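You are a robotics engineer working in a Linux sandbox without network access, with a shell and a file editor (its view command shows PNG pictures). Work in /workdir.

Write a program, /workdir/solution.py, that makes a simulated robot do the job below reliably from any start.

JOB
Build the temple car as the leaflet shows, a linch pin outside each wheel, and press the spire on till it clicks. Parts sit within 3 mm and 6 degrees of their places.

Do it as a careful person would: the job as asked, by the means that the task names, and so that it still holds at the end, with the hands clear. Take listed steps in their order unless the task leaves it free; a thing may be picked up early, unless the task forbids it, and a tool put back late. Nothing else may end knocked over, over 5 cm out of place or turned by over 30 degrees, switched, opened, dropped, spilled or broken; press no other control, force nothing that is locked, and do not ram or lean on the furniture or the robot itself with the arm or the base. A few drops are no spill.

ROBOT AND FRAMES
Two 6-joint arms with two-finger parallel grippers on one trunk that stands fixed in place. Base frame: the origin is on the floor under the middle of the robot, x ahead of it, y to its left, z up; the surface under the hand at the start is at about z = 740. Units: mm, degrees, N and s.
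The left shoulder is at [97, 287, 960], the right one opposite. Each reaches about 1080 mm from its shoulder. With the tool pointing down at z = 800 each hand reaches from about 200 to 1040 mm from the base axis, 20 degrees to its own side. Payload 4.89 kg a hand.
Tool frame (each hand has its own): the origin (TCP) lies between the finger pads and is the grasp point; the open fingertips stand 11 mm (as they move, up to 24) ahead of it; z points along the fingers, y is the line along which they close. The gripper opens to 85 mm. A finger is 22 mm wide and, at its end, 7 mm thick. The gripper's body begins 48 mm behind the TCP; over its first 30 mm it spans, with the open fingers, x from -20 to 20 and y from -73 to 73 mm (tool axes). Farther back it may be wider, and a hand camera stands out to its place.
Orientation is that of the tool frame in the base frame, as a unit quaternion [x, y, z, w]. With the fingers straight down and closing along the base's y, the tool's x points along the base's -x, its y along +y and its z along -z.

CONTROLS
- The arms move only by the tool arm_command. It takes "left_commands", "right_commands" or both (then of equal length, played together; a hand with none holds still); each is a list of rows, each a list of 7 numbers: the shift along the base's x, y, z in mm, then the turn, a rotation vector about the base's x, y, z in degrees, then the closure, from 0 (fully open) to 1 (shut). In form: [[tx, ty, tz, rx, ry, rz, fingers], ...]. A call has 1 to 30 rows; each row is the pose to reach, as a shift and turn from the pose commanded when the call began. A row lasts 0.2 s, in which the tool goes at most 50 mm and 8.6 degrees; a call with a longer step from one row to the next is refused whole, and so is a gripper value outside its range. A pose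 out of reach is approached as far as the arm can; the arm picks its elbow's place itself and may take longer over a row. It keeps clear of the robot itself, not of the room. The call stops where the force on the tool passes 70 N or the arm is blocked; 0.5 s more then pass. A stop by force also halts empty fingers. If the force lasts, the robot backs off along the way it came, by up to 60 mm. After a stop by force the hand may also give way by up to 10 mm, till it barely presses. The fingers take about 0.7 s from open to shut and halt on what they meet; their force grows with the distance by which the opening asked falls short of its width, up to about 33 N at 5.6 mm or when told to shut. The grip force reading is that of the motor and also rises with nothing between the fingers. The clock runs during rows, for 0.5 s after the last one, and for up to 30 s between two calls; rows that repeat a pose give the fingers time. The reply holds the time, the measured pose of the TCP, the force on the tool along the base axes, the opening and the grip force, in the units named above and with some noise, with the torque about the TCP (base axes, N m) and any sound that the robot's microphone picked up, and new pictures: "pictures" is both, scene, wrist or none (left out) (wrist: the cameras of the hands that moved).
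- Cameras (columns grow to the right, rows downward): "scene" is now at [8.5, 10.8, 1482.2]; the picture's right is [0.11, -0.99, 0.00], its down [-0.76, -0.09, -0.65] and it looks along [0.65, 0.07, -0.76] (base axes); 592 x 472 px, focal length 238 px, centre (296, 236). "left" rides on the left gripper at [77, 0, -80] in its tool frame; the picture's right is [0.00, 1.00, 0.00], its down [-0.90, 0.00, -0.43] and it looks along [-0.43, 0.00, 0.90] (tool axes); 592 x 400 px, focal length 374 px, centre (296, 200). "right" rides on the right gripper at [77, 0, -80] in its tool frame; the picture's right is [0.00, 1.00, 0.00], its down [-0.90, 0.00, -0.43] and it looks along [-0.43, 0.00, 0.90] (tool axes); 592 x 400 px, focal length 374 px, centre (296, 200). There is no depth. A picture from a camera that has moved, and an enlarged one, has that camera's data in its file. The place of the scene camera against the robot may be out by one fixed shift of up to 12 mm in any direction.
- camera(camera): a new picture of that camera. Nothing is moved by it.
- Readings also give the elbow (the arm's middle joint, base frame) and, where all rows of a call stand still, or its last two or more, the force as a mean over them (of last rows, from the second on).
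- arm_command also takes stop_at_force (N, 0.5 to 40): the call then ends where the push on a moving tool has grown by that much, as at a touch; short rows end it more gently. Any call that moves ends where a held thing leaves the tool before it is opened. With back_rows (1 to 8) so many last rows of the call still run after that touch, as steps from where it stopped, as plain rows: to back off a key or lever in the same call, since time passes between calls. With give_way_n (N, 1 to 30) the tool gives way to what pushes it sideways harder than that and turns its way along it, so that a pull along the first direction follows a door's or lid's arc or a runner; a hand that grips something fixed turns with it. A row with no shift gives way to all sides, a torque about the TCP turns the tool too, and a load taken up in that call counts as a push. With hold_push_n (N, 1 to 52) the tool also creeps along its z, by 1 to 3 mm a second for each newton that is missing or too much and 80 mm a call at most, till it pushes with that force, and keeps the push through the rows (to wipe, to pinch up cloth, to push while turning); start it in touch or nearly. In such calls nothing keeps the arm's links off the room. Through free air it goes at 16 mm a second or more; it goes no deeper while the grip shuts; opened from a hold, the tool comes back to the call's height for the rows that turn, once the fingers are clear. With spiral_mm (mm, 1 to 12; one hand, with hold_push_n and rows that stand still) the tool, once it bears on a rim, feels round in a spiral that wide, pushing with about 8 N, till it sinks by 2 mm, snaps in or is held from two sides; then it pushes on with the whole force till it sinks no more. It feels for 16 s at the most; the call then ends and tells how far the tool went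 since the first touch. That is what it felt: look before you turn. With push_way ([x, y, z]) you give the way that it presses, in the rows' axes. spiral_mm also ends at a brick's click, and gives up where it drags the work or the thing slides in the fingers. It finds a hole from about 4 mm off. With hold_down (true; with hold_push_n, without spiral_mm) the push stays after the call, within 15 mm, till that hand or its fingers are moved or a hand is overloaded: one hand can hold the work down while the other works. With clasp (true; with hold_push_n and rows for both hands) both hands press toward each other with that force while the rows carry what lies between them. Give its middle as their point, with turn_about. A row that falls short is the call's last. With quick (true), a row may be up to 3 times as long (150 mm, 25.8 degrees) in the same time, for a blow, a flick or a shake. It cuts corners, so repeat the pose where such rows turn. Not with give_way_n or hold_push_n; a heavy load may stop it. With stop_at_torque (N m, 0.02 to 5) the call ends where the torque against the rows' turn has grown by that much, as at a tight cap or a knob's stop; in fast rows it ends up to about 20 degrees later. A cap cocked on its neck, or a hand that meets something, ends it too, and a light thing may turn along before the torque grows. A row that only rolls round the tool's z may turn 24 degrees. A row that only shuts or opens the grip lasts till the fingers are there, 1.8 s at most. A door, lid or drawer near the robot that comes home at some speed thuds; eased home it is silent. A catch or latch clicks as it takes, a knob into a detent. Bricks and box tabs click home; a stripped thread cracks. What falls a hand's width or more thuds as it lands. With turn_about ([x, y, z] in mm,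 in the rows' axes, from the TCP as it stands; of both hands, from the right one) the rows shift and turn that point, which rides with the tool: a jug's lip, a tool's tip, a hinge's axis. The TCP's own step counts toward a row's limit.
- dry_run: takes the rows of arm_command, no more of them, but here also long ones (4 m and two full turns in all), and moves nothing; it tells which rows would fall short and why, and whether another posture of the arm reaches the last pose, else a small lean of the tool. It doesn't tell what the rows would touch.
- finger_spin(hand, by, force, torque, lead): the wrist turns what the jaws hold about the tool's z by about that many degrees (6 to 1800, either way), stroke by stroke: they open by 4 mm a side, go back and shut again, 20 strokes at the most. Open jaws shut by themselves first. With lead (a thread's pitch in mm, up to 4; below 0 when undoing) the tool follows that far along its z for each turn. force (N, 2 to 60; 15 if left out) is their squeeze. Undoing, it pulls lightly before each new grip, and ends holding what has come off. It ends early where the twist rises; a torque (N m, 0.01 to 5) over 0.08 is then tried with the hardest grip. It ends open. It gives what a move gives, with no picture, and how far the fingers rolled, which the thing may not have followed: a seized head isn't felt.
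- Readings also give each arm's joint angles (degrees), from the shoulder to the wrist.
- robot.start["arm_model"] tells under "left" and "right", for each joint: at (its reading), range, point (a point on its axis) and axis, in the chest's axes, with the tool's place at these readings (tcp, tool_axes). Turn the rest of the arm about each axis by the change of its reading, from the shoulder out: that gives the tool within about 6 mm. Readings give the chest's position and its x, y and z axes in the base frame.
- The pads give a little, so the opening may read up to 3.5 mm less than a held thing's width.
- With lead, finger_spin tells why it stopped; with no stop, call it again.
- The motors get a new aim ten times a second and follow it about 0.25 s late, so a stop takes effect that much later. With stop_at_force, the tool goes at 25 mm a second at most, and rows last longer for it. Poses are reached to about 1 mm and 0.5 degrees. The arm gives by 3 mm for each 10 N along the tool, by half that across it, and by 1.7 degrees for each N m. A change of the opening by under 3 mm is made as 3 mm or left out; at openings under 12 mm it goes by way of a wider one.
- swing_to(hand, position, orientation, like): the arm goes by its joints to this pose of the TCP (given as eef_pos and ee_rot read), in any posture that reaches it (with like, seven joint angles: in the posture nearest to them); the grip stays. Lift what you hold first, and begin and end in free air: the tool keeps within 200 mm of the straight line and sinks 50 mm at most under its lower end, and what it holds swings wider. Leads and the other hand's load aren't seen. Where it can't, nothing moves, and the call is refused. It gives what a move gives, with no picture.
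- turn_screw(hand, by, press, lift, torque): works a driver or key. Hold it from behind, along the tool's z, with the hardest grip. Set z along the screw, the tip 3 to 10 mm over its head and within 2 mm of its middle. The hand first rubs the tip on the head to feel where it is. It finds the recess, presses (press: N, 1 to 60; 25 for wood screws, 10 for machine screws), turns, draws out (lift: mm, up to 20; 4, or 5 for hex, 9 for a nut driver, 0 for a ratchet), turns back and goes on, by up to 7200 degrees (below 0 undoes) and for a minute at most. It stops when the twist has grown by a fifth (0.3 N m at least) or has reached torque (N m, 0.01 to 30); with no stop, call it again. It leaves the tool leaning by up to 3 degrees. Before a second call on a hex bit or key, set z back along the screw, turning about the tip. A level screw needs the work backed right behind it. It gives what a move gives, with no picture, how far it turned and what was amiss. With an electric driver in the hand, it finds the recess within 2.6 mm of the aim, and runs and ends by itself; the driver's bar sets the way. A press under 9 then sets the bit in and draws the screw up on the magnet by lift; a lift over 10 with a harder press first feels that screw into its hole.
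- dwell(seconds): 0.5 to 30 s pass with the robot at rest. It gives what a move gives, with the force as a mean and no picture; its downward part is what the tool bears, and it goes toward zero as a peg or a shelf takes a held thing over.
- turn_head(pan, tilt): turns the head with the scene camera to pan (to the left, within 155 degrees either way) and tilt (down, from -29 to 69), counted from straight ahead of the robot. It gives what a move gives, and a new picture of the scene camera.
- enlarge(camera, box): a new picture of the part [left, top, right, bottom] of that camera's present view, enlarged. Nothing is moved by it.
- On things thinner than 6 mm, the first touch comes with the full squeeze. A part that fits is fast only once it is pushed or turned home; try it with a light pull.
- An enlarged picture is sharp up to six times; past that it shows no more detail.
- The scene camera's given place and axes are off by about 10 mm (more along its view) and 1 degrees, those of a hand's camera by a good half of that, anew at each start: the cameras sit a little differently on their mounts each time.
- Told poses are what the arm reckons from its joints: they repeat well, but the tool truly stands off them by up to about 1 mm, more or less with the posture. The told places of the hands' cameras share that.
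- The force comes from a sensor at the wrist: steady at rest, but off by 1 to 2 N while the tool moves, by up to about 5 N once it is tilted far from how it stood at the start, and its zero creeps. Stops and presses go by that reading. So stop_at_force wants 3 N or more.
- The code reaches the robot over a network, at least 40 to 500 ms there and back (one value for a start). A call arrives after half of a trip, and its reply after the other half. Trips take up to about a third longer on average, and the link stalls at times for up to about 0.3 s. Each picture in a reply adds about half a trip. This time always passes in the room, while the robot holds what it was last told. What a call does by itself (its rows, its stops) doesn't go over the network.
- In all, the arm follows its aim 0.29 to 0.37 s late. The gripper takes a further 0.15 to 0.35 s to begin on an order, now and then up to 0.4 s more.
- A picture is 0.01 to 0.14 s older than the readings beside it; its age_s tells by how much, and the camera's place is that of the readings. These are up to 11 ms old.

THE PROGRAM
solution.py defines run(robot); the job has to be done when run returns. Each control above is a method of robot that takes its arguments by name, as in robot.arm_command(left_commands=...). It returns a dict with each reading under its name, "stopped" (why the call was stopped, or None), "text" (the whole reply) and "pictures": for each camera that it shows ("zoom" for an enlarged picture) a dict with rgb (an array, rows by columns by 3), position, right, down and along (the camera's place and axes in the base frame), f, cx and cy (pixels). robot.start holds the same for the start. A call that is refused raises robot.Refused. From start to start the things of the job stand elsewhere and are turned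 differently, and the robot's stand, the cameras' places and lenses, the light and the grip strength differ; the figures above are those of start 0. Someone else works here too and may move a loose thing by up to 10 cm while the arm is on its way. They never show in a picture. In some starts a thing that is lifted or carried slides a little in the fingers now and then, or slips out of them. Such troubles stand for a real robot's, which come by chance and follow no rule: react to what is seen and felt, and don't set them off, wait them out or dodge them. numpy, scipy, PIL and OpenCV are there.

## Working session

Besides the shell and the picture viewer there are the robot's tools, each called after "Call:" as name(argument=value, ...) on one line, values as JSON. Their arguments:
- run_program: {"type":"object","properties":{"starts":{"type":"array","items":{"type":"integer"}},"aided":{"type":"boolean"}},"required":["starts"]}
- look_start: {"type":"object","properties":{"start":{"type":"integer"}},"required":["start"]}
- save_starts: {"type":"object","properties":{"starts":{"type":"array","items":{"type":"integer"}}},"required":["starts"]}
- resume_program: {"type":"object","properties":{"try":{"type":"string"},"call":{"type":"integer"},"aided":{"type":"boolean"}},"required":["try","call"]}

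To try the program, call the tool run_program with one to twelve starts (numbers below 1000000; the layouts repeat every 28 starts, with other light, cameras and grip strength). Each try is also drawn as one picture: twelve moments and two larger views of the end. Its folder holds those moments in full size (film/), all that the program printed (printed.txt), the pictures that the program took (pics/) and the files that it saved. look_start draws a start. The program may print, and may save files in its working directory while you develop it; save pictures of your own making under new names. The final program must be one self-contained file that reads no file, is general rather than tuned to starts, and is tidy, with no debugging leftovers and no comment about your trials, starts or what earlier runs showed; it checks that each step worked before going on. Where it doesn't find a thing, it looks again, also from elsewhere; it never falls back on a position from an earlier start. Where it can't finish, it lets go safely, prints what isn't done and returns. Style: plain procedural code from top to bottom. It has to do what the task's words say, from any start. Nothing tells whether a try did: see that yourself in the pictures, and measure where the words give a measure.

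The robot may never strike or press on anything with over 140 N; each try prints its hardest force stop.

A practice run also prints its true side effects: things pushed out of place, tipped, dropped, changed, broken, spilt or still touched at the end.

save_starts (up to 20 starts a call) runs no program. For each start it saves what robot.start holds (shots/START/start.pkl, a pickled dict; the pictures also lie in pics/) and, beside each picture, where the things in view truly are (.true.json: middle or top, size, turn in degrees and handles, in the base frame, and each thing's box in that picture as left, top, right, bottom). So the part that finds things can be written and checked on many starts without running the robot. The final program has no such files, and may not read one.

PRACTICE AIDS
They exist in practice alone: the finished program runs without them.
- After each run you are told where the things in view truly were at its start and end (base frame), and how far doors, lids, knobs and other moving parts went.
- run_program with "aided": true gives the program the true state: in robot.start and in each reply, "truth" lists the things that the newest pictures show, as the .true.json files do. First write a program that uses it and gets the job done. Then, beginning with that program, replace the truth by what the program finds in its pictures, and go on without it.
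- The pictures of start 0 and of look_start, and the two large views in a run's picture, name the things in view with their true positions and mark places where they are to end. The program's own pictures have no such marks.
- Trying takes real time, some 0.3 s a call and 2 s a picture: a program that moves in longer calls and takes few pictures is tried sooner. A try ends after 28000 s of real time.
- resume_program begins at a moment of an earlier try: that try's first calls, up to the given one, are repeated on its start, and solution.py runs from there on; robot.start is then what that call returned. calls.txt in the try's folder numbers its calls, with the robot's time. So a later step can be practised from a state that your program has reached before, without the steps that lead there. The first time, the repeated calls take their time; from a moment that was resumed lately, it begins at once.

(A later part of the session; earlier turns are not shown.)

View /workdir/tmp/e1.png

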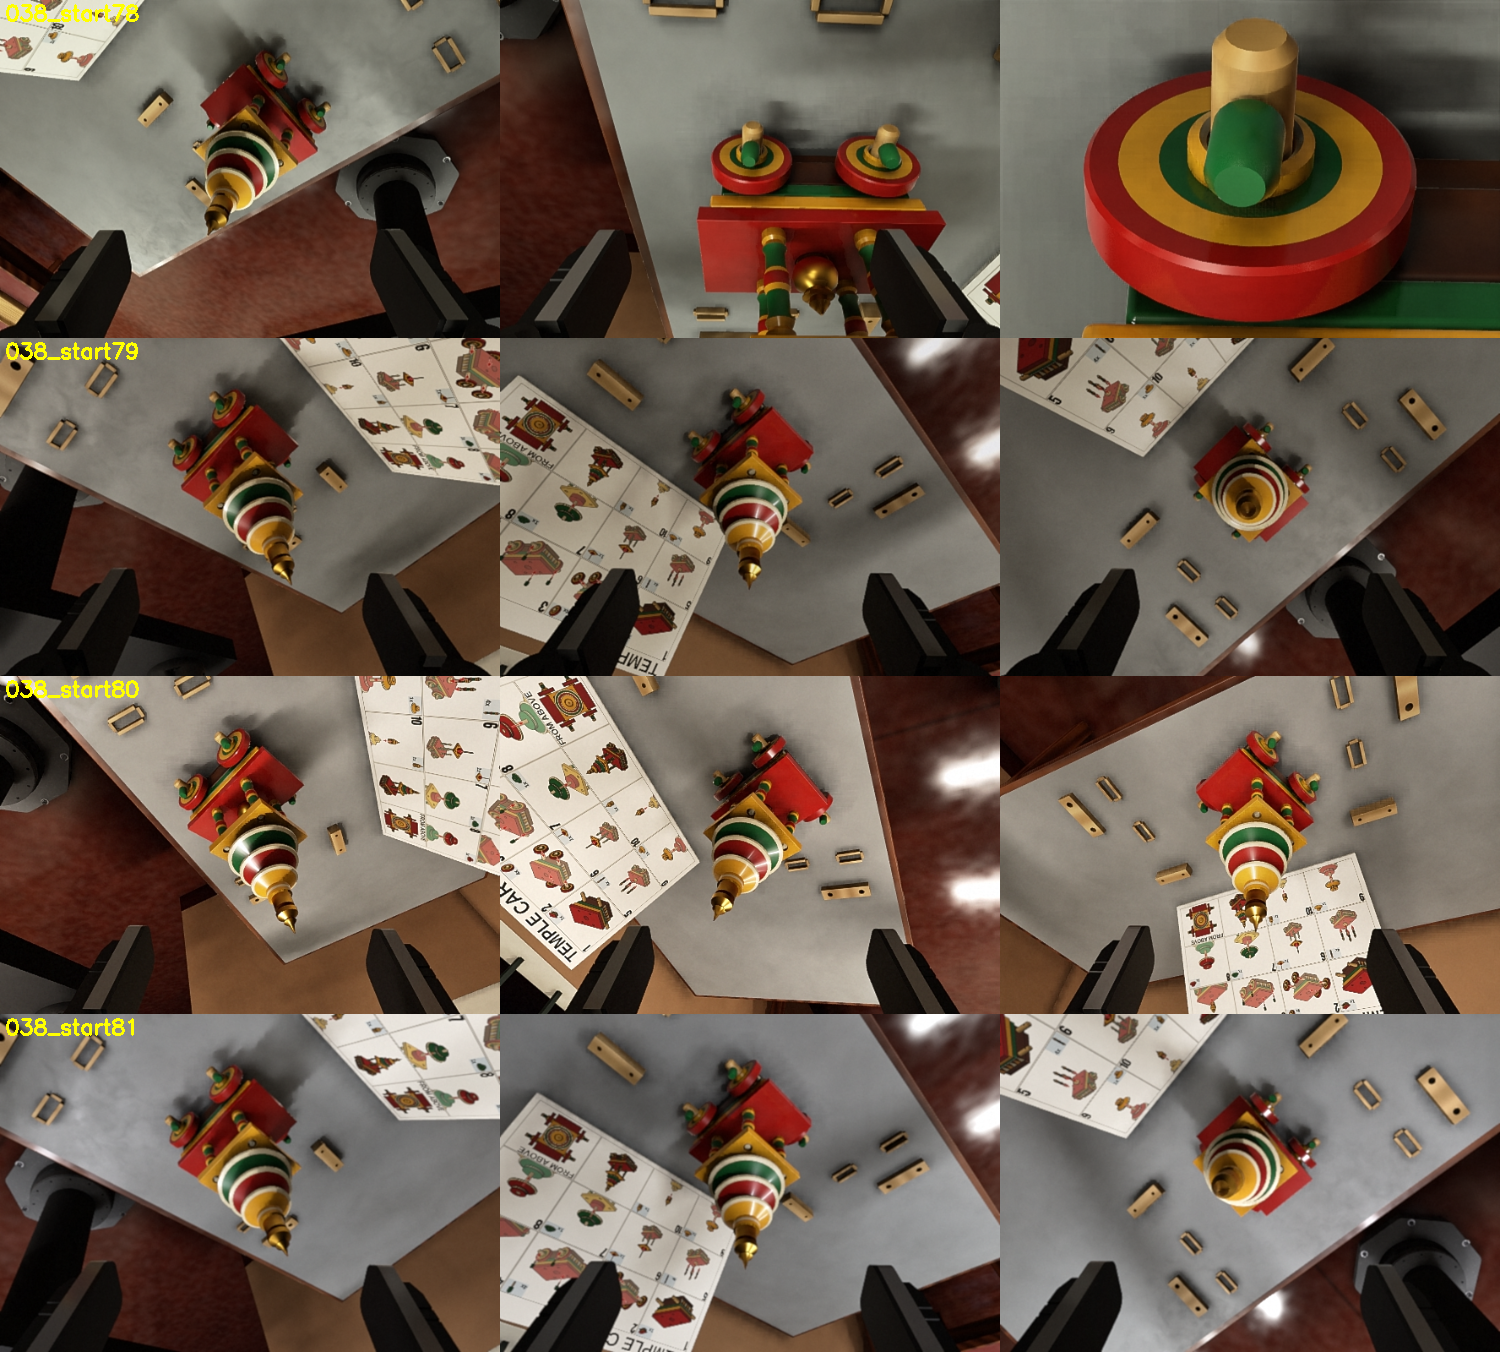

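View /workdir/tmp/e2.png

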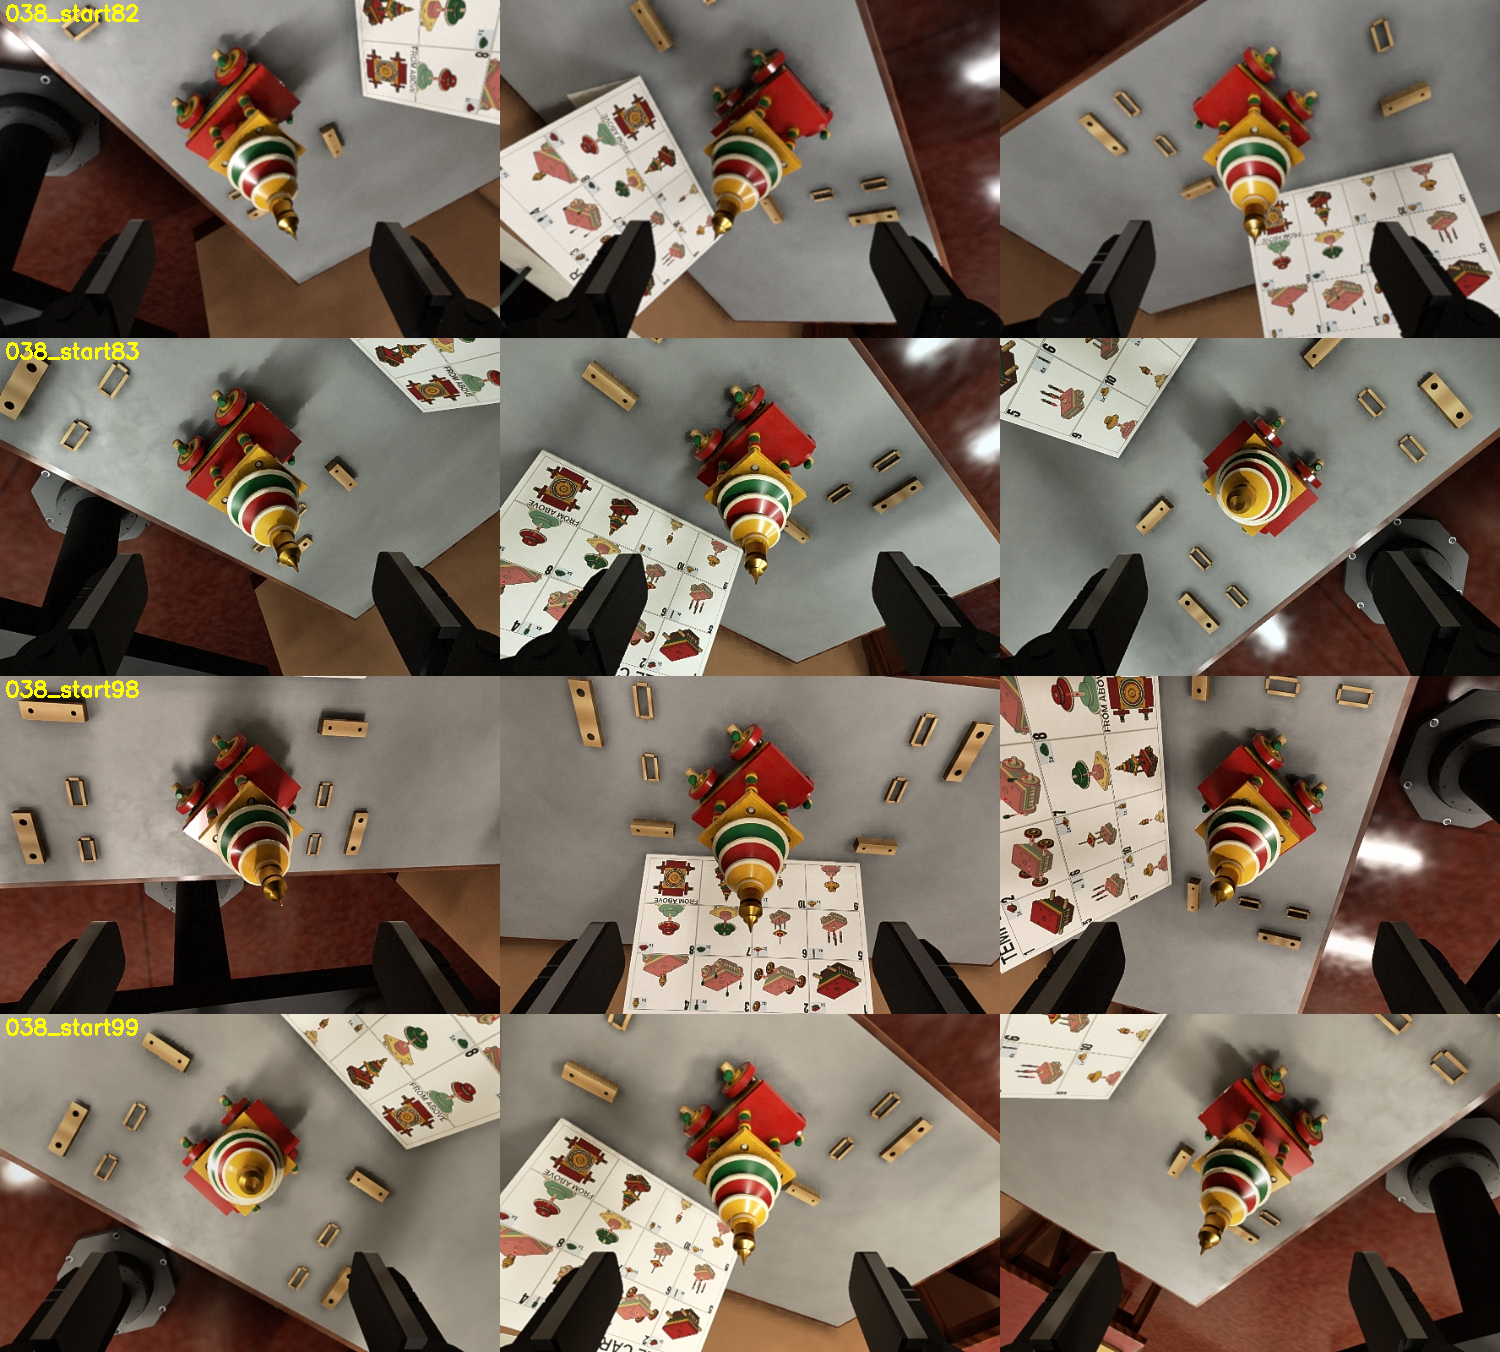

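View /workdir/tmp/e3.png

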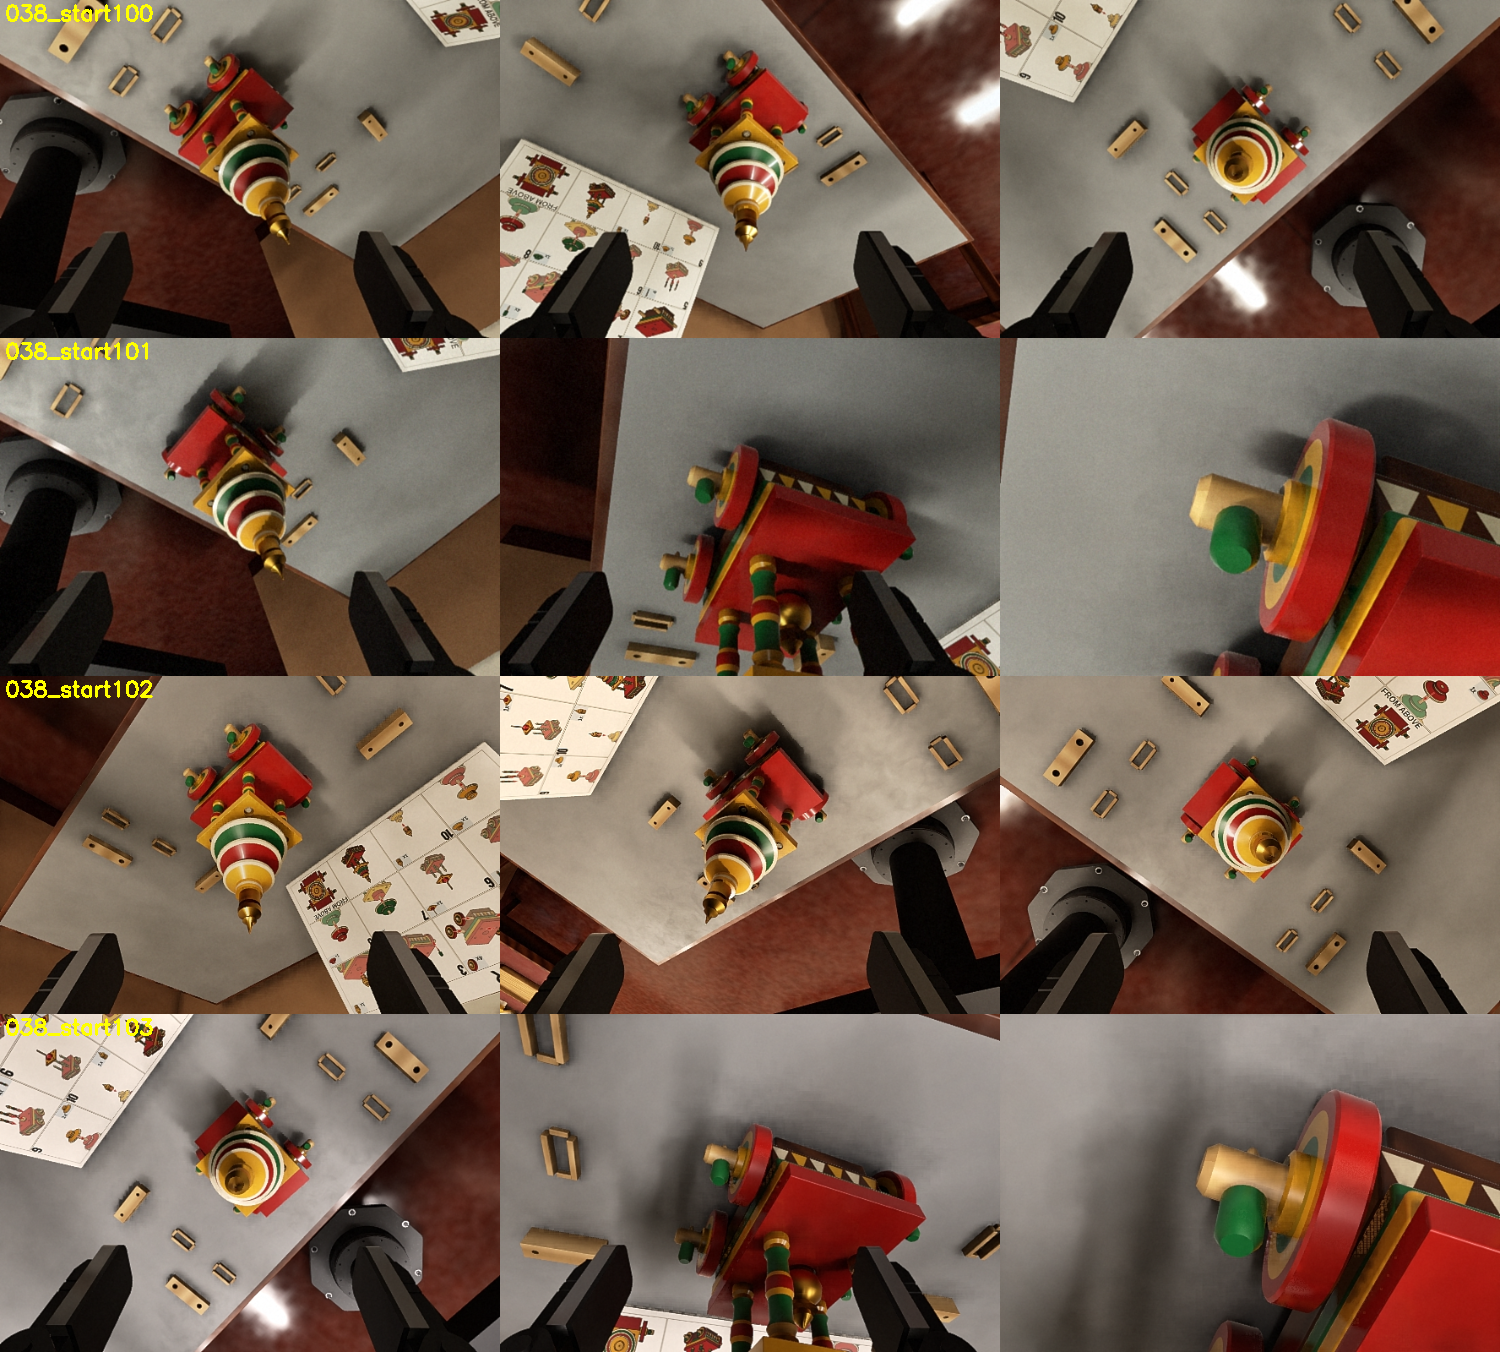

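Call:
run_program(starts=[196,197,198,199,200,201,202,203,204,205,206,207])

```text
start 196: the program ran to its end; ended at 1302 s after 492 calls; force stops 0; side effects: none; picture: runs/039_start196/film.png
truly, at the start (base frame, mm): car body middle [580.0, 43.0, 779.0], turned -176.0 degrees; car wheel middle [802.0, 184.0, 768.0], turned -12.0 degrees; linch pin middle [761.0, 5.0, 746.0], turned 79.0 degrees; car pillar middle [530.0, 280.0, 787.0], turned -90.0 degrees; car wheel middle [524.0, 353.0, 768.0], turned 70.0 degrees; linch pin middle [690.0, 182.0, 746.0], turned 90.0 degrees; car pillar middle [590.0, 280.0, 787.0], turned -90.0 degrees; car wheel middle [713.0, -99.0, 768.0], turned 6.0 degrees; linch pin middle [737.0, 74.0, 746.0], turned -85.0 degrees; car pillar middle [530.0, -280.0, 787.0], turned -90.0 degrees; car wheel middle [683.0, -389.0, 768.0], turned -53.0 degrees; linch pin middle [768.0, -247.0, 746.0], turned -3.0 degrees; car pillar middle [590.0, -280.0, 787.0], turned -90.0 degrees; little brass urn middle [663.0, -175.0, 765.0], turned 16.0 degrees; car canopy middle [832.0, 407.0, 795.0], turned -59.0 degrees; green roof tier middle [806.0, -343.0, 752.0], turned 169.0 degrees
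truly, at the end (base frame, mm): car body middle [619.0, 83.0, 779.0], turned -176.0 degrees; car wheel middle [559.0, 125.0, 771.0], turned 4.0 degrees; linch pin middle [547.0, 32.0, 777.0], turned -1.0 degrees; car pillar middle [653.0, 54.0, 853.0], turned -84.0 degrees; car pillar middle [586.0, 112.0, 853.0], turned -101.0 degrees; car wheel middle [567.0, 33.0, 771.0], turned 4.0 degrees; linch pin middle [541.0, 124.0, 777.0], turned 19.0 degrees; car wheel middle [679.0, 41.0, 771.0], turned -175.0 degrees; linch pin middle [698.0, 43.0, 777.0], turned -101.0 degrees; car pillar middle [591.0, 50.0, 853.0], turned -55.0 degrees; little brass urn middle [619.0, 84.0, 831.0], turned 35.0 degrees; car canopy middle [621.0, 83.0, 943.0], turned -85.0 degrees; green roof tier middle [621.0, 83.0, 927.0], turned -156.0 degrees; red roof tier middle [621.0, 84.0, 951.0], turned -113.0 degrees; yellow roof tier middle [621.0, 83.0, 975.0], turned 103.0 degrees; brass spire middle [621.0, 83.0, 1010.0], turned -150.0 degrees
The temple car is built and its spire has clicked.

start 197: the program ran to its end; ended at 1166 s after 494 calls; force stops 0; side effects: none; picture: runs/039_start197/film.png
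truly, at the start (base frame, mm): car body middle [669.0, 11.0, 779.0], turned -92.0 degrees; car wheel middle [656.0, 377.0, 768.0], turned -11.0 degrees; linch pin middle [631.0, -108.0, 746.0], turned 111.0 degrees; car pillar middle [530.0, 280.0, 787.0], turned -90.0 degrees; car wheel middle [696.0, 188.0, 768.0], turned -80.0 degrees; car pillar middle [590.0, 280.0, 787.0], turned -90.0 degrees; car wheel middle [539.0, -131.0, 768.0], turned -118.0 degrees; linch pin middle [650.0, -284.0, 746.0], turned -43.0 degrees; car pillar middle [530.0, -280.0, 787.0], turned -90.0 degrees; car wheel middle [489.0, 55.0, 768.0], turned 13.0 degrees; linch pin middle [824.0, 4.0, 746.0], turned -28.0 degrees; car pillar middle [590.0, -280.0, 787.0], turned -90.0 degrees; little brass urn middle [818.0, 171.0, 765.0], turned -13.0 degrees; car canopy middle [802.0, 410.0, 795.0], turned -88.0 degrees; green roof tier middle [611.0, -427.0, 752.0], turned -105.0 degrees; red roof tier middle [554.0, 479.0, 752.0], turned -18.0 degrees
truly, at the end (base frame, mm): car body middle [669.0, 11.0, 779.0], turned -92.0 degrees; car wheel middle [717.0, 67.0, 771.0], turned -92.0 degrees; car pillar middle [639.0, 43.0, 853.0], turned -107.0 degrees; car wheel middle [713.0, -46.0, 771.0], turned -92.0 degrees; linch pin middle [713.0, -66.0, 777.0], turned 178.0 degrees; car pillar middle [637.0, -19.0, 853.0], turned -107.0 degrees; car wheel middle [625.0, 69.0, 771.0], turned -92.0 degrees; car wheel middle [621.0, -43.0, 771.0], turned 88.0 degrees; linch pin middle [621.0, -63.0, 777.0], turned 77.0 degrees; little brass urn middle [670.0, 12.0, 831.0], turned -39.0 degrees; car canopy middle [669.0, 11.0, 943.0], turned -92.0 degrees; green roof tier middle [669.0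, 10.0, 927.0], turned -63.0 degrees; red roof tier middle [670.0, 10.0, 951.0], turned -63.0 degrees; yellow roof tier middle [670.0, 11.0, 975.0], turned -21.0 degrees; brass spire middle [669.0, 11.0, 1010.0], turned -47.0 degrees
Setback: stopped in row 7 (right hand): the held thing left the tool; the commanded pose is now the measured one
Setback: stopped in row 7 (left hand): the held thing left the tool; the commanded pose is now the measured one
The temple car is built and its spire has clicked.

start 198: the program ran to its end; ended at 1129 s after 472 calls; force stops 0; side effects: none; picture: runs/039_start198/film.png
truly, at the start (base frame, mm): car body middle [735.0, 12.0, 779.0], turned -19.0 degrees; car wheel middle [750.0, 167.0, 769.0], turned 11.0 degrees; linch pin middle [567.0, 42.0, 746.0], turned 58.0 degrees; car pillar middle [630.0, 280.0, 787.0], turned -90.0 degrees; car wheel middle [903.0, 153.0, 768.0], turned 142.0 degrees; linch pin middle [779.0, 433.0, 746.0], turned -47.0 degrees; car pillar middle [690.0, 280.0, 787.0], turned -90.0 degrees; car wheel middle [810.0, -182.0, 768.0], turned -91.0 degrees; linch pin middle [911.0, -69.0, 746.0], turned -20.0 degrees; car pillar middle [630.0, -280.0, 787.0], turned -90.0 degrees; car wheel middle [636.0, -233.0, 768.0], turned 103.0 degrees; linch pin middle [758.0, -284.0, 746.0], turned -67.0 degrees; car pillar middle [690.0, -280.0, 787.0], turned -90.0 degrees; little brass urn middle [808.0, 171.0, 765.0], turned 95.0 degrees; car canopy middle [812.0, 305.0, 795.0], turned 127.0 degrees; green roof tier middle [878.0, -301.0, 752.0], turned 174.0 degrees
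truly, at the end (base frame, mm): car body middle [715.0, -28.0, 779.0], turned -6.0 degrees; car wheel middle [654.0, -67.0, 771.0], turned -6.0 degrees; linch pin middle [645.0, 27.0, 777.0], turned 109.0 degrees; car pillar middle [681.0, -55.0, 853.0], turned -128.0 degrees; car wheel middle [664.0, 24.0, 771.0], turned 174.0 degrees; linch pin middle [635.0, -66.0, 777.0], turned 86.0 degrees; car pillar middle [688.0, 6.0, 853.0], turned -111.0 degrees; car wheel middle [776.0, 12.0, 771.0], turned -6.0 degrees; car pillar middle [750.0, 0.0, 853.0], turned -66.0 degrees; linch pin middle [796.0, 10.0, 777.0], turned 128.0 degrees; car pillar middle [743.0, -62.0, 853.0], turned -82.0 degrees; little brass urn middle [716.0, -27.0, 831.0], turned 79.0 degrees; car canopy middle [716.0, -29.0, 943.0], turned 85.0 degrees; green roof tier middle [716.0, -28.0, 927.0], turned -170.0 degrees; red roof tier middle [716.0, -28.0, 951.0], turned 69.0 degrees; yellow roof tier middle [716.0, -29.0, 975.0], turned 98.0 degrees
Setback: the fingers shut to 0 mm on the pin
Setback: stopped in row 4 (right hand): the held thing left the tool; the commanded pose is now the measured one
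Setback: stopped in row 5 (left hand): the held thing left the tool; the commanded pose is now the measured one
The temple car is built and its spire has clicked.

start 199: the program ran to its end; ended at 1494 s after 569 calls; force stops 0; side effects: none; picture: runs/039_start199/film.png
truly, at the start (base frame, mm): car body middle [673.0, 74.0, 779.0], turned 179.0 degrees; car wheel middle [525.0, 390.0, 768.0], turned -105.0 degrees; linch pin middle [729.0, -45.0, 746.0], turned 160.0 degrees; car pillar middle [530.0, 330.0, 787.0], turned -90.0 degrees; car wheel middle [790.0, 188.0, 768.0], turned -87.0 degrees; linch pin middle [540.0, 142.0, 746.0], turned -148.0 degrees; car pillar middle [590.0, 330.0, 787.0], turned -90.0 degrees; car wheel middle [770.0, -222.0, 768.0], turned -76.0 degrees; linch pin middle [676.0, -157.0, 746.0], turned -1.0 degrees; car pillar middle [530.0, -230.0, 787.0], turned -90.0 degrees; car wheel middle [674.0, -397.0, 768.0], turned 9.0 degrees; linch pin middle [634.0, -92.0, 746.0], turned -69.0 degrees; car pillar middle [590.0, -230.0, 787.0], turned -90.0 degrees; little brass urn middle [724.0, 245.0, 766.0], turned 48.0 degrees; car canopy middle [880.0, 424.0, 795.0], turned 7.0 degrees; green roof tier middle [803.0, -327.0, 752.0], turned 48.0 degrees
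truly, at the end (base frame, mm): car body middle [595.0, 34.0, 779.0], turned 179.0 degrees; car wheel middle [653.0, 79.0, 771.0], turned 179.0 degrees; linch pin middle [520.0, 82.0, 777.0], turned -75.0 degrees; car pillar middle [564.0, 4.0, 853.0], turned -106.0 degrees; car wheel middle [651.0, -12.0, 771.0], turned 179.0 degrees; car pillar middle [564.0, 66.0, 853.0], turned -120.0 degrees; car wheel middle [539.0, 81.0, 771.0], turned -1.0 degrees; linch pin middle [518.0, -11.0, 777.0], turned 83.0 degrees; car pillar middle [626.0, 3.0, 853.0], turned -76.0 degrees; car wheel middle [538.0, -11.0, 771.0], turned -1.0 degrees; linch pin middle [670.0, -12.0, 777.0], turned -15.0 degrees; little brass urn middle [594.0, 34.0, 831.0], turned 30.0 degrees; car canopy middle [596.0, 35.0, 943.0], turned -1.0 degrees; green roof tier middle [597.0, 35.0, 927.0], turned 80.0 degrees; red roof tier middle [597.0, 34.0, 951.0], turned -84.0 degrees; yellow roof tier middle [597.0, 34.0, 975.0], turned 109.0 degrees
Setback: the wheel does not go into its place
Setback: the fingers shut to 0 mm on the pin
Setback: stopped in row 7 (left hand): the held thing left the tool; the commanded pose is now the measured one
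Setback: stopped in row 13 (right hand): the held thing left the tool; the commanded pose is now the measured one
The temple car is built and its spire has clicked.

start 200: the program ran to its end; ended at 1156 s after 479 calls; force stops 0; side effects: none; picture: runs/039_start200/film.png
truly, at the start (base frame, mm): car body middle [633.0, 36.0, 779.0], turned -7.0 degrees; car wheel middle [532.0, 301.0, 768.0], turned -62.0 degrees; car pillar middle [530.0, 230.0, 787.0], turned -90.0 degrees; car wheel middle [780.0, -54.0, 768.0], turned -133.0 degrees; linch pin middle [747.0, 226.0, 746.0], turned 69.0 degrees; car pillar middle [590.0, 230.0, 787.0], turned -90.0 degrees; car wheel middle [695.0, -362.0, 768.0], turned -101.0 degrees; linch pin middle [619.0, -421.0, 746.0], turned 52.0 degrees; car pillar middle [530.0, -330.0, 787.0], turned -90.0 degrees; car wheel middle [660.0, -171.0, 768.0], turned 161.0 degrees; linch pin middle [544.0, -92.0, 746.0], turned 14.0 degrees; car pillar middle [590.0, -330.0, 787.0], turned -90.0 degrees; little brass urn middle [491.0, -57.0, 765.0], turned 32.0 degrees; car canopy middle [662.0, 375.0, 795.0], turned -34.0 degrees; green roof tier middle [869.0, -353.0, 752.0], turned -75.0 degrees; red roof tier middle [512.0, 397.0, 752.0], turned 90.0 degrees
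truly, at the end (base frame, mm): car body middle [653.0, -4.0, 779.0], turned -7.0 degrees; car wheel middle [591.0, -42.0, 771.0], turned -7.0 degrees; car pillar middle [618.0, -31.0, 853.0], turned -113.0 degrees; car wheel middle [703.0, -57.0, 771.0], turned -7.0 degrees; linch pin middle [584.0, 51.0, 777.0], turned 81.0 degrees; car wheel middle [603.0, 49.0, 771.0], turned -7.0 degrees; linch pin middle [572.0, -40.0, 777.0], turned 82.0 degrees; car pillar middle [627.0, 31.0, 853.0], turned -67.0 degrees; linch pin middle [723.0, -59.0, 777.0], turned 7.0 degrees; car pillar middle [680.0, -39.0, 853.0], turned -67.0 degrees; little brass urn middle [653.0, -4.0, 831.0], turned 54.0 degrees; car canopy middle [654.0, -5.0, 943.0], turned -97.0 degrees; green roof tier middle [653.0, -4.0, 927.0], turned -53.0 degrees; red roof tier middle [655.0, -5.0, 951.0], turned 52.0 degrees; yellow roof tier middle [654.0, -5.0, 975.0], turned 67.0 degrees; brass spire middle [654.0, -5.0, 1010.0], turned -73.0 degrees
Setback: stopped in row 4 (left hand): the held thing left the tool; the commanded pose is now the measured one
Setback: stopped in row 9 (left hand): the held thing left the tool; the commanded pose is now the measured one
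Setback: the fingers shut to 32 mm on the red tier
The temple car is built and its spire has clicked.

start 201: the program ran to its end; ended at 1380 s after 522 calls; force stops 0; side effects: none; picture: runs/039_start201/film.png
truly, at the start (base frame, mm): car body middle [735.0, -25.0, 779.0], turned 10.0 degrees; car wheel middle [593.0, 168.0, 768.0], turned -35.0 degrees; linch pin middle [814.0, 227.0, 746.0], turned -92.0 degrees; car pillar middle [630.0, 230.0, 787.0], turned -90.0 degrees; car wheel middle [891.0, 217.0, 768.0], turned 21.0 degrees; linch pin middle [712.0, 285.0, 746.0], turned 47.0 degrees; car pillar middle [690.0, 230.0, 787.0], turned -90.0 degrees; car wheel middle [641.0, -208.0, 768.0], turned 106.0 degrees; linch pin middle [666.0, -385.0, 746.0], turned 119.0 degrees; car pillar middle [630.0, -330.0, 787.0], turned -90.0 degrees; car wheel middle [917.0, -487.0, 768.0], turned 58.0 degrees; linch pin middle [918.0, -391.0, 746.0], turned -163.0 degrees; car pillar middle [690.0, -330.0, 787.0], turned -90.0 degrees; little brass urn middle [598.0, -42.0, 765.0], turned 83.0 degrees; car canopy middle [925.0, 316.0, 795.0], turned 86.0 degrees; green roof tier middle [788.0, -352.0, 752.0], turned 136.0 degrees
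truly, at the end (base frame, mm): car body middle [735.0, 14.0, 779.0], turned 22.0 degrees; car wheel middle [771.0, 78.0, 771.0], turned -158.0 degrees; linch pin middle [647.0, 29.0, 777.0], turned 113.0 degrees; car pillar middle [752.0, 54.0, 853.0], turned -84.0 degrees; car wheel middle [699.0, -50.0, 771.0], turned 22.0 degrees; car pillar middle [718.0, -26.0, 853.0], turned -99.0 degrees; car wheel middle [665.0, 36.0, 771.0], turned -158.0 degrees; linch pin middle [789.0, 85.0, 777.0], turned -71.0 degrees; linch pin middle [681.0, -56.0, 777.0], turned 112.0 degrees; car pillar middle [695.0, 32.0, 853.0], turned -54.0 degrees; little brass urn middle [734.0, 14.0, 831.0], turned 90.0 degrees; car canopy middle [736.0, 15.0, 943.0], turned 21.0 degrees; green roof tier middle [735.0, 15.0, 927.0], turned 173.0 degrees; red roof tier middle [736.0, 15.0, 951.0], turned -115.0 degrees; yellow roof tier middle [736.0, 15.0, 975.0], turned -159.0 degrees; brass spire middle [736.0, 15.0, 1010.0], turned -54.0 degrees
The temple car is built and its spire has clicked.

start 202: the program ran to its end; ended at 1311 s after 521 calls; force stops 0; side effects: none; picture: runs/039_start202/film.png
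truly, at the start (base frame, mm): car body middle [841.0, -94.0, 779.0], turned 13.0 degrees; car wheel middle [691.0, -140.0, 768.0], turned -127.0 degrees; linch pin middle [836.0, 47.0, 746.0], turned -152.0 degrees; car pillar middle [680.0, 180.0, 787.0], turned -90.0 degrees; car wheel middle [726.0, 96.0, 769.0], turned -58.0 degrees; linch pin middle [987.0, -7.0, 746.0], turned -47.0 degrees; car pillar middle [740.0, 180.0, 787.0], turned -90.0 degrees; car wheel middle [696.0, -606.0, 768.0], turned 122.0 degrees; linch pin middle [827.0, -334.0, 746.0], turned 117.0 degrees; car pillar middle [680.0, -380.0, 787.0], turned -90.0 degrees; car wheel middle [1007.0, -79.0, 768.0], turned -3.0 degrees; linch pin middle [809.0, -487.0, 746.0], turned -103.0 degrees; car pillar middle [740.0, -380.0, 787.0], turned -90.0 degrees; little brass urn middle [652.0, -42.0, 765.0], turned 113.0 degrees; car canopy middle [932.0, 225.0, 795.0], turned -95.0 degrees; green roof tier middle [960.0, -436.0, 752.0], turned -115.0 degrees
truly, at the end (base frame, mm): car body middle [782.0, -134.0, 779.0], turned -23.0 degrees; car pillar middle [740.0, -150.0, 853.0], turned -128.0 degrees; car wheel middle [712.0, -154.0, 771.0], turned -23.0 degrees; car wheel middle [748.0, -69.0, 771.0], turned 157.0 degrees; car pillar middle [765.0, -92.0, 853.0], turned -68.0 degrees; linch pin middle [730.0, -62.0, 777.0], turned -113.0 degrees; little brass urn middle [781.0, -133.0, 831.0], turned 105.0 degrees; car canopy middle [782.0, -134.0, 943.0], turned -113.0 degrees; green roof tier middle [782.0, -135.0, 927.0], turned -98.0 degrees; red roof tier middle [781.0, -134.0, 951.0], turned -68.0 degrees; yellow roof tier middle [781.0, -134.0, 975.0], turned -153.0 degrees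; brass spire middle [782.0, -134.0, 1010.0], turned 52.0 degrees
Setback: stopped in row 5 (right hand): the held thing left the tool; the commanded pose is now the measured one
The temple car is built and its spire has clicked.

start 203: the program ran to its end; ended at 1074 s after 445 calls; force stops 0; side effects: none; picture: runs/039_start203/film.png
truly, at the start (base frame, mm): car body middle [702.0, -5.0, 779.0], turned 90.0 degrees; car wheel middle [487.0, -179.0, 768.0], turned -147.0 degrees; linch pin middle [633.0, 229.0, 746.0], turned 13.0 degrees; car pillar middle [530.0, 180.0, 787.0], turned -90.0 degrees; car wheel middle [827.0, 336.0, 768.0], turned 97.0 degrees; linch pin middle [589.0, 33.0, 746.0], turned -123.0 degrees; car pillar middle [590.0, 180.0, 787.0], turned -90.0 degrees; car wheel middle [534.0, -29.0, 768.0], turned -30.0 degrees; linch pin middle [746.0, -176.0, 746.0], turned 111.0 degrees; car pillar middle [530.0, -380.0, 787.0], turned -90.0 degrees; car wheel middle [610.0, -192.0, 768.0], turned -53.0 degrees; linch pin middle [704.0, -347.0, 746.0], turned 63.0 degrees; car pillar middle [590.0, -380.0, 787.0], turned -90.0 degrees; little brass urn middle [530.0, -248.0, 765.0], turned -21.0 degrees; car canopy middle [782.0, 214.0, 795.0], turned -30.0 degrees; green roof tier middle [532.0, -527.0, 752.0], turned 99.0 degrees
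truly, at the end (base frame, mm): car body middle [682.0, -44.0, 779.0], turned 66.0 degrees; car wheel middle [701.0, -113.0, 771.0], turned -114.0 degrees; linch pin middle [755.0, 7.0, 777.0], turned -28.0 degrees; car pillar middle [641.0, -59.0, 853.0], turned -114.0 degrees; car wheel middle [663.0, 27.0, 771.0], turned 66.0 degrees; car pillar middle [666.0, -2.0, 853.0], turned -99.0 degrees; car wheel middle [617.0, -76.0, 771.0], turned 66.0 degrees; linch pin middle [671.0, 45.0, 777.0], turned -129.0 degrees; car pillar middle [724.0, -27.0, 853.0], turned -39.0 degrees; car wheel middle [747.0, -10.0, 771.0], turned -114.0 degrees; car pillar middle [698.0, -84.0, 853.0], turned -54.0 degrees; little brass urn middle [682.0, -44.0, 831.0], turned 0.0 degrees; car canopy middle [683.0, -44.0, 943.0], turned -24.0 degrees; green roof tier middle [683.0, -44.0, 927.0], turned 151.0 degrees; red roof tier middle [683.0, -44.0, 951.0], turned 164.0 degrees; yellow roof tier middle [683.0, -44.0, 975.0], turned 90.0 degrees
The temple car is built and its spire has clicked.

start 204: the program ran to its end; ended at 1343 s after 389 calls; force stops 0; side effects: tc wheel1 on the floor; picture: runs/039_start204/film.png
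truly, at the start (base frame, mm): car body middle [780.0, -57.0, 779.0], turned -92.0 degrees; car wheel middle [667.0, 154.0, 768.0], turned -166.0 degrees; linch pin middle [736.0, 348.0, 746.0], turned 94.0 degrees; car pillar middle [630.0, 230.0, 787.0], turned -90.0 degrees; car wheel middle [882.0, 93.0, 768.0], turned -119.0 degrees; linch pin middle [653.0, 36.0, 746.0], turned -67.0 degrees; car pillar middle [690.0, 230.0, 787.0], turned -90.0 degrees; car wheel middle [695.0, -386.0, 768.0], turned 139.0 degrees; linch pin middle [739.0, 98.0, 746.0], turned 173.0 degrees; car pillar middle [630.0, -330.0, 787.0], turned -90.0 degrees; car wheel middle [720.0, -205.0, 768.0], turned 25.0 degrees; linch pin middle [902.0, -143.0, 746.0], turned 13.0 degrees; car pillar middle [690.0, -330.0, 787.0], turned -90.0 degrees; little brass urn middle [655.0, -44.0, 765.0], turned 9.0 degrees; car canopy middle [843.0, 306.0, 795.0], turned 175.0 degrees; green roof tier middle [883.0, -437.0, 752.0], turned 87.0 degrees
truly, at the end (base frame, mm): car body middle [779.0, -57.0, 779.0], turned -92.0 degrees; car wheel middle [735.0, 1.0, 771.0], turned 88.0 degrees; linch pin middle [736.0, 348.0, 746.0], turned 94.0 degrees; car pillar middle [630.0, 230.0, 787.0], turned -90.0 degrees; car wheel middle [459.0, -465.0, 11.0], turned 97.0 degrees; car pillar middle [690.0, 230.0, 787.0], turned -90.0 degrees; car wheel middle [732.0, -112.0, 771.0], turned 88.0 degrees; car pillar middle [630.0, -330.0, 787.0], turned -90.0 degrees; car wheel middle [827.0, -2.0, 771.0], turned 88.0 degrees; car pillar middle [690.0, -330.0, 787.0], turned -90.0 degrees; little brass urn middle [655.0, -44.0, 765.0], turned 9.0 degrees; car canopy middle [843.0, 306.0, 795.0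], turned 175.0 degrees; green roof tier middle [883.0, -437.0, 752.0], turned 87.0 degrees; red roof tier middle [632.0, 364.0, 752.0], turned 100.0 degrees; yellow roof tier middle [785.0, -317.0, 752.0], turned 85.0 degrees; brass spire middle [765.0, -498.0, 752.0], turned -82.0 degrees
Setback: stopped in row 15 (right hand): the held thing left the tool; the commanded pose is now the measured one
Setback: no wheel is to be seen on the table
Setback: no wheel is to be seen on the table
Setback: no wheel is to be seen on the table
Setback: no wheel is to be seen on the table
Setback: no wheel is to be seen on the table
Setback: no wheel is to be seen on the table
Setback: no wheel is to be seen on the table
Setback: no wheel is to be seen on the table
Not done: wheel not mounted; pin not mounted; pin not mounted; pin not mounted; pin not mounted; urn not mounted; pillar not mounted; pillar not mounted; pillar not mounted; pillar not mounted; canopy not mounted; green tier not mounted; red tier not mounted; yellow tier not mounted; spire not mounted; spire not clicked

start 205: the program ran to its end; ended at 1131 s after 483 calls; force stops 0; side effects: none; picture: runs/039_start205/film.png
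truly, at the start (base frame, mm): car body middle [757.0, -9.0, 779.0], turned 103.0 degrees; car wheel middle [830.0, 306.0, 768.0], turned -178.0 degrees; linch pin middle [815.0, 118.0, 746.0], turned 83.0 degrees; car pillar middle [580.0, 280.0, 787.0], turned -90.0 degrees; car wheel middle [691.0, 238.0, 768.0], turned -131.0 degrees; linch pin middle [739.0, 181.0, 746.0], turned 116.0 degrees; car pillar middle [640.0, 280.0, 787.0], turned -90.0 degrees; car wheel middle [752.0, -243.0, 768.0], turned 5.0 degrees; linch pin middle [685.0, -295.0, 746.0], turned 127.0 degrees; car pillar middle [580.0, -280.0, 787.0], turned -90.0 degrees; car wheel middle [755.0, -405.0, 768.0], turned -52.0 degrees; linch pin middle [619.0, -204.0, 747.0], turned 52.0 degrees; car pillar middle [640.0, -280.0, 787.0], turned -90.0 degrees; little brass urn middle [554.0, 110.0, 765.0], turned -177.0 degrees; car canopy middle [787.0, 421.0, 795.0], turned 51.0 degrees; green roof tier middle [607.0, -380.0, 752.0], turned 96.0 degrees
truly, at the end (base frame, mm): car body middle [717.0, 11.0, 779.0], turned 103.0 degrees; car wheel middle [749.0, 76.0, 771.0], turned 103.0 degrees; linch pin middle [778.0, -53.0, 777.0], turned -152.0 degrees; car pillar middle [740.0, 48.0, 853.0], turned -107.0 degrees; car wheel middle [684.0, -54.0, 771.0], turned 103.0 degrees; linch pin middle [655.0, 75.0, 777.0], turned 13.0 degrees; car pillar middle [679.0, 34.0, 853.0], turned -108.0 degrees; car wheel middle [774.0, -34.0, 771.0], turned 103.0 degrees; linch pin middle [688.0, -73.0, 777.0], turned -169.0 degrees; car pillar middle [693.0, -26.0, 853.0], turned -77.0 degrees; car wheel middle [659.0, 56.0, 771.0], turned -77.0 degrees; linch pin middle [744.0, 95.0, 777.0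], turned -2.0 degrees; little brass urn middle [717.0, 11.0, 831.0], turned 166.0 degrees; car canopy middle [716.0, 10.0, 943.0], turned 13.0 degrees; green roof tier middle [716.0, 10.0, 927.0], turned 123.0 degrees; red roof tier middle [716.0, 10.0, 951.0], turned 178.0 degrees
Setback: the fingers shut to 0 mm on the canopy
The temple car is built and its spire has clicked.

start 206: the program ran to its end; ended at 1037 s after 447 calls; force stops 0; side effects: none; picture: runs/039_start206/film.png
truly, at the start (base frame, mm): car body middle [710.0, -21.0, 779.0], turned 80.0 degrees; car wheel middle [629.0, 345.0, 768.0], turned -27.0 degrees; linch pin middle [722.0, 313.0, 746.0], turned 142.0 degrees; car pillar middle [530.0, 230.0, 787.0], turned -90.0 degrees; car wheel middle [861.0, 212.0, 768.0], turned -130.0 degrees; linch pin middle [786.0, 137.0, 746.0], turned 77.0 degrees; car pillar middle [590.0, 230.0, 787.0], turned -90.0 degrees; car wheel middle [670.0, -172.0, 768.0], turned 14.0 degrees; linch pin middle [921.0, -335.0, 746.0], turned -150.0 degrees; car pillar middle [530.0, -330.0, 787.0], turned -90.0 degrees; car wheel middle [540.0, -29.0, 768.0], turned -91.0 degrees; car pillar middle [590.0, -330.0, 787.0], turned -90.0 degrees; little brass urn middle [714.0, 123.0, 765.0], turned -51.0 degrees; car canopy middle [827.0, 344.0, 795.0], turned 37.0 degrees; green roof tier middle [788.0, -448.0, 752.0], turned -3.0 degrees; red roof tier middle [702.0, 225.0, 752.0], turned 11.0 degrees
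truly, at the end (base frame, mm): car body middle [710.0, -21.0, 779.0], turned 80.0 degrees; car wheel middle [674.0, 43.0, 771.0], turned -100.0 degrees; car pillar middle [675.0, -47.0, 853.0], turned -115.0 degrees; car wheel middle [746.0, -84.0, 771.0], turned -100.0 degrees; car pillar middle [685.0, 15.0, 853.0], turned -115.0 degrees; car wheel middle [765.0, 27.0, 771.0], turned 80.0 degrees; linch pin middle [651.0, -88.0, 777.0], turned -100.0 degrees; car wheel middle [655.0, -69.0, 771.0], turned 81.0 degrees; little brass urn middle [710.0, -22.0, 831.0], turned -46.0 degrees; car canopy middle [710.0, -21.0, 943.0], turned -10.0 degrees; green roof tier middle [710.0, -21.0, 927.0], turned 35.0 degrees; red roof tier middle [710.0, -21.0, 951.0], turned -12.0 degrees; yellow roof tier middle [710.0, -20.0, 975.0], turned 156.0 degrees; brass spire middle [710.0, -21.0, 1010.0], turned 50.0 degrees
The temple car is built and its spire has clicked.

start 207: the program ran to its end; ended at 1038 s after 447 calls; force stops 0; side effects: none; picture: runs/039_start207/film.png
truly, at the start (base frame, mm): car body middle [664.0, -62.0, 779.0], turned 93.0 degrees; car wheel middle [793.0, 62.0, 768.0], turned 23.0 degrees; linch pin middle [734.0, -204.0, 746.0], turned 84.0 degrees; car pillar middle [580.0, 230.0, 787.0], turned -90.0 degrees; car wheel middle [617.0, 99.0, 768.0], turned -34.0 degrees; linch pin middle [637.0, 379.0, 746.0], turned -105.0 degrees; car pillar middle [640.0, 230.0, 787.0], turned -90.0 degrees; car wheel middle [770.0, -381.0, 768.0], turned -135.0 degrees; linch pin middle [590.0, -402.0, 746.0], turned -12.0 degrees; car pillar middle [580.0, -330.0, 787.0], turned -90.0 degrees; car wheel middle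 [644.0, -239.0, 769.0], turned 86.0 degrees; linch pin middle [805.0, -6.0, 746.0], turned 178.0 degrees; car pillar middle [640.0, -330.0, 787.0], turned -90.0 degrees; little brass urn middle [702.0, 76.0, 765.0], turned 159.0 degrees; car canopy middle [836.0, 306.0, 795.0], turned -14.0 degrees; green roof tier middle [743.0, -506.0, 752.0], turned -73.0 degrees
truly, at the end (base frame, mm): car body middle [664.0, -62.0, 779.0], turned 93.0 degrees; car wheel middle [707.0, -3.0, 771.0], turned -87.0 degrees; linch pin middle [707.0, 16.0, 777.0], turned 92.0 degrees; car pillar middle [635.0, -95.0, 853.0], turned -117.0 degrees; car wheel middle [615.0, -8.0, 771.0], turned -88.0 degrees; linch pin middle [615.0, 11.0, 777.0], turned -14.0 degrees; car pillar middle [632.0, -33.0, 853.0], turned -102.0 degrees; car wheel middle [621.0, -120.0, 771.0], turned -87.0 degrees; linch pin middle [621.0, -140.0, 777.0], turned -178.0 degrees; car wheel middle [713.0, -116.0, 771.0], turned 93.0 degrees; linch pin middle [714.0, -135.0, 777.0], turned -163.0 degrees; little brass urn middle [664.0, -62.0, 831.0], turned 161.0 degrees; car canopy middle [664.0, -63.0, 943.0], turned -87.0 degrees; green roof tier middle [664.0, -63.0, 927.0], turned -42.0 degrees; red roof tier middle [664.0, -63.0, 951.0], turned -26.0 degrees; yellow roof tier middle [664.0, -63.0, 975.0], turned -158.0 degrees
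Setback: stopped in row 23 (left hand): the held thing left the tool; the commanded pose is now the measured one
The temple car is built and its spire has clicked.
```

```bash
cd /workdir; cmp solution.py tmp/solution_038.py && echo same; cat runs/039_start204/printed.txt | head -3; ls runs/039_start204/pics/*.png | xargs -n1 basename | tr '\n' ' ' | cut -c1-1500; echo; sed -n 44,125p runs/039_start204/calls.txt | awk '{printf "%s:%s:%s ", $1,$2,substr($4,1,3)}'
```

```text
same
Setback: stopped in row 15 (right hand): the held thing left the tool; the commanded pose is now the measured one
Setback: no wheel is to be seen on the table
Setback: no wheel is to be seen on the table
000_left.png 000_right.png 000_scene.png 004_scene.png 007_right.png 010_right.png 012_right.png 015_right.png 017_right.png 020_right.png 022_right.png 034_left.png 037_left.png 039_left.png 042_left.png 044_left.png 047_left.png 049_left.png 059_left.png 059_right.png 061_left.png 061_right.png 062_left.png 062_right.png 064_left.png 064_right.png 068_right.png 073_zoom.png 076_zoom.png 082_right.png 084_right.png 089_zoom.png 092_right.png 094_zoom.png 100_right.png 102_right.png 107_zoom.png 109_right.png 112_zoom.png 117_right.png 120_right.png 124_zoom.png 127_right.png 129_zoom.png 135_right.png 137_right.png 142_zoom.png 145_right.png 147_right.png 150_right.png 152_zoom.png 155_zoom.png 158_zoom.png 161_zoom.png 165_zoom.png 167_zoom.png 171_zoom.png 174_zoom.png 176_zoom.png 178_left.png 178_right.png 180_left.png 180_right.png 181_left.png 181_right.png 182_left.png 182_right.png 186_zoom.png 189_zoom.png 191_zoom.png 195_zoom.png 198_zoom.png 200_zoom.png 204_zoom.png 207_zoom.png 209_zoom.png 212_right.png 216_right.png 218_right.png 220_right.png 222_left.png 222_right.png 223_left.png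 223_right.png 224_left.png 224_right.png 226_left.png 226_right.png 230_zoom.png 233_zoom.png 235_zoom.png 237_zoom.png 240_zoom.png 243_zoom.png 245_zoom.png 248_zoom.png 250_zoom.png 253_right.png 257_right.png 259_right.png 261_right.png 263_left.png 263_right.png 264_left.png 264_right.png 265_left.png 265_right.png 266_left.png 266_right.png 270_zoom.png 273_zoom.png 275_zoom

44:111.8:arm 45:115.3:arm 46:118.1:arm 47:121.6:arm 48:153.2:arm 49:156.0:arm 50:156.4:cam 51:161.8:arm 52:164.5:arm 53:167.1:arm 54:167.5:enl 55:172.7:arm 56:173.1:enl 57:176.3:arm 58:178.2:arm 59:180.3:arm 60:182.5:arm 61:182.9:cam 62:190.4:arm 63:190.8:cam 64:196.7:arm 65:199.5:arm 66:202.0:arm 67:202.4:enl 68:207.5:arm 69:207.9:cam 70:213.1:arm 71:213.5:enl 72:216.5:arm 73:219.2:arm 74:220.9:arm 75:223.6:arm 76:223.9:cam 77:230.0:arm 78:230.4:cam 79:235.8:arm 80:238.5:arm 81:241.0:arm 82:241.4:enl 83:246.9:arm 84:247.3:cam 85:251.8:arm 86:252.2:enl 87:255.3:arm 88:258.0:arm 89:259.9:arm 90:262.6:arm 91:263.0:cam 92:268.9:arm 93:269.4:cam 94:274.8:arm 95:277.4:arm 96:279.9:arm 97:280.3:enl 98:285.8:arm 99:286.1:cam 100:290.6:arm 101:291.0:enl 102:294.1:arm 103:296.8:arm 104:298.5:arm 105:301.3:arm 106:301.6:cam 107:305.8:arm 108:306.2:cam 109:312.4:arm 110:315.2:arm 111:317.6:arm 112:318.1:enl 113:323.7:arm 114:327.1:arm 115:327.5:cam 116:331.8:arm 117:332.2:cam 118:335.7:arm 119:336.1:cam 120:342.5:arm 121:342.9:enl 122:348.9:arm 123:351.2:arm 124:351.7:enl 125:356.1:arm 
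```

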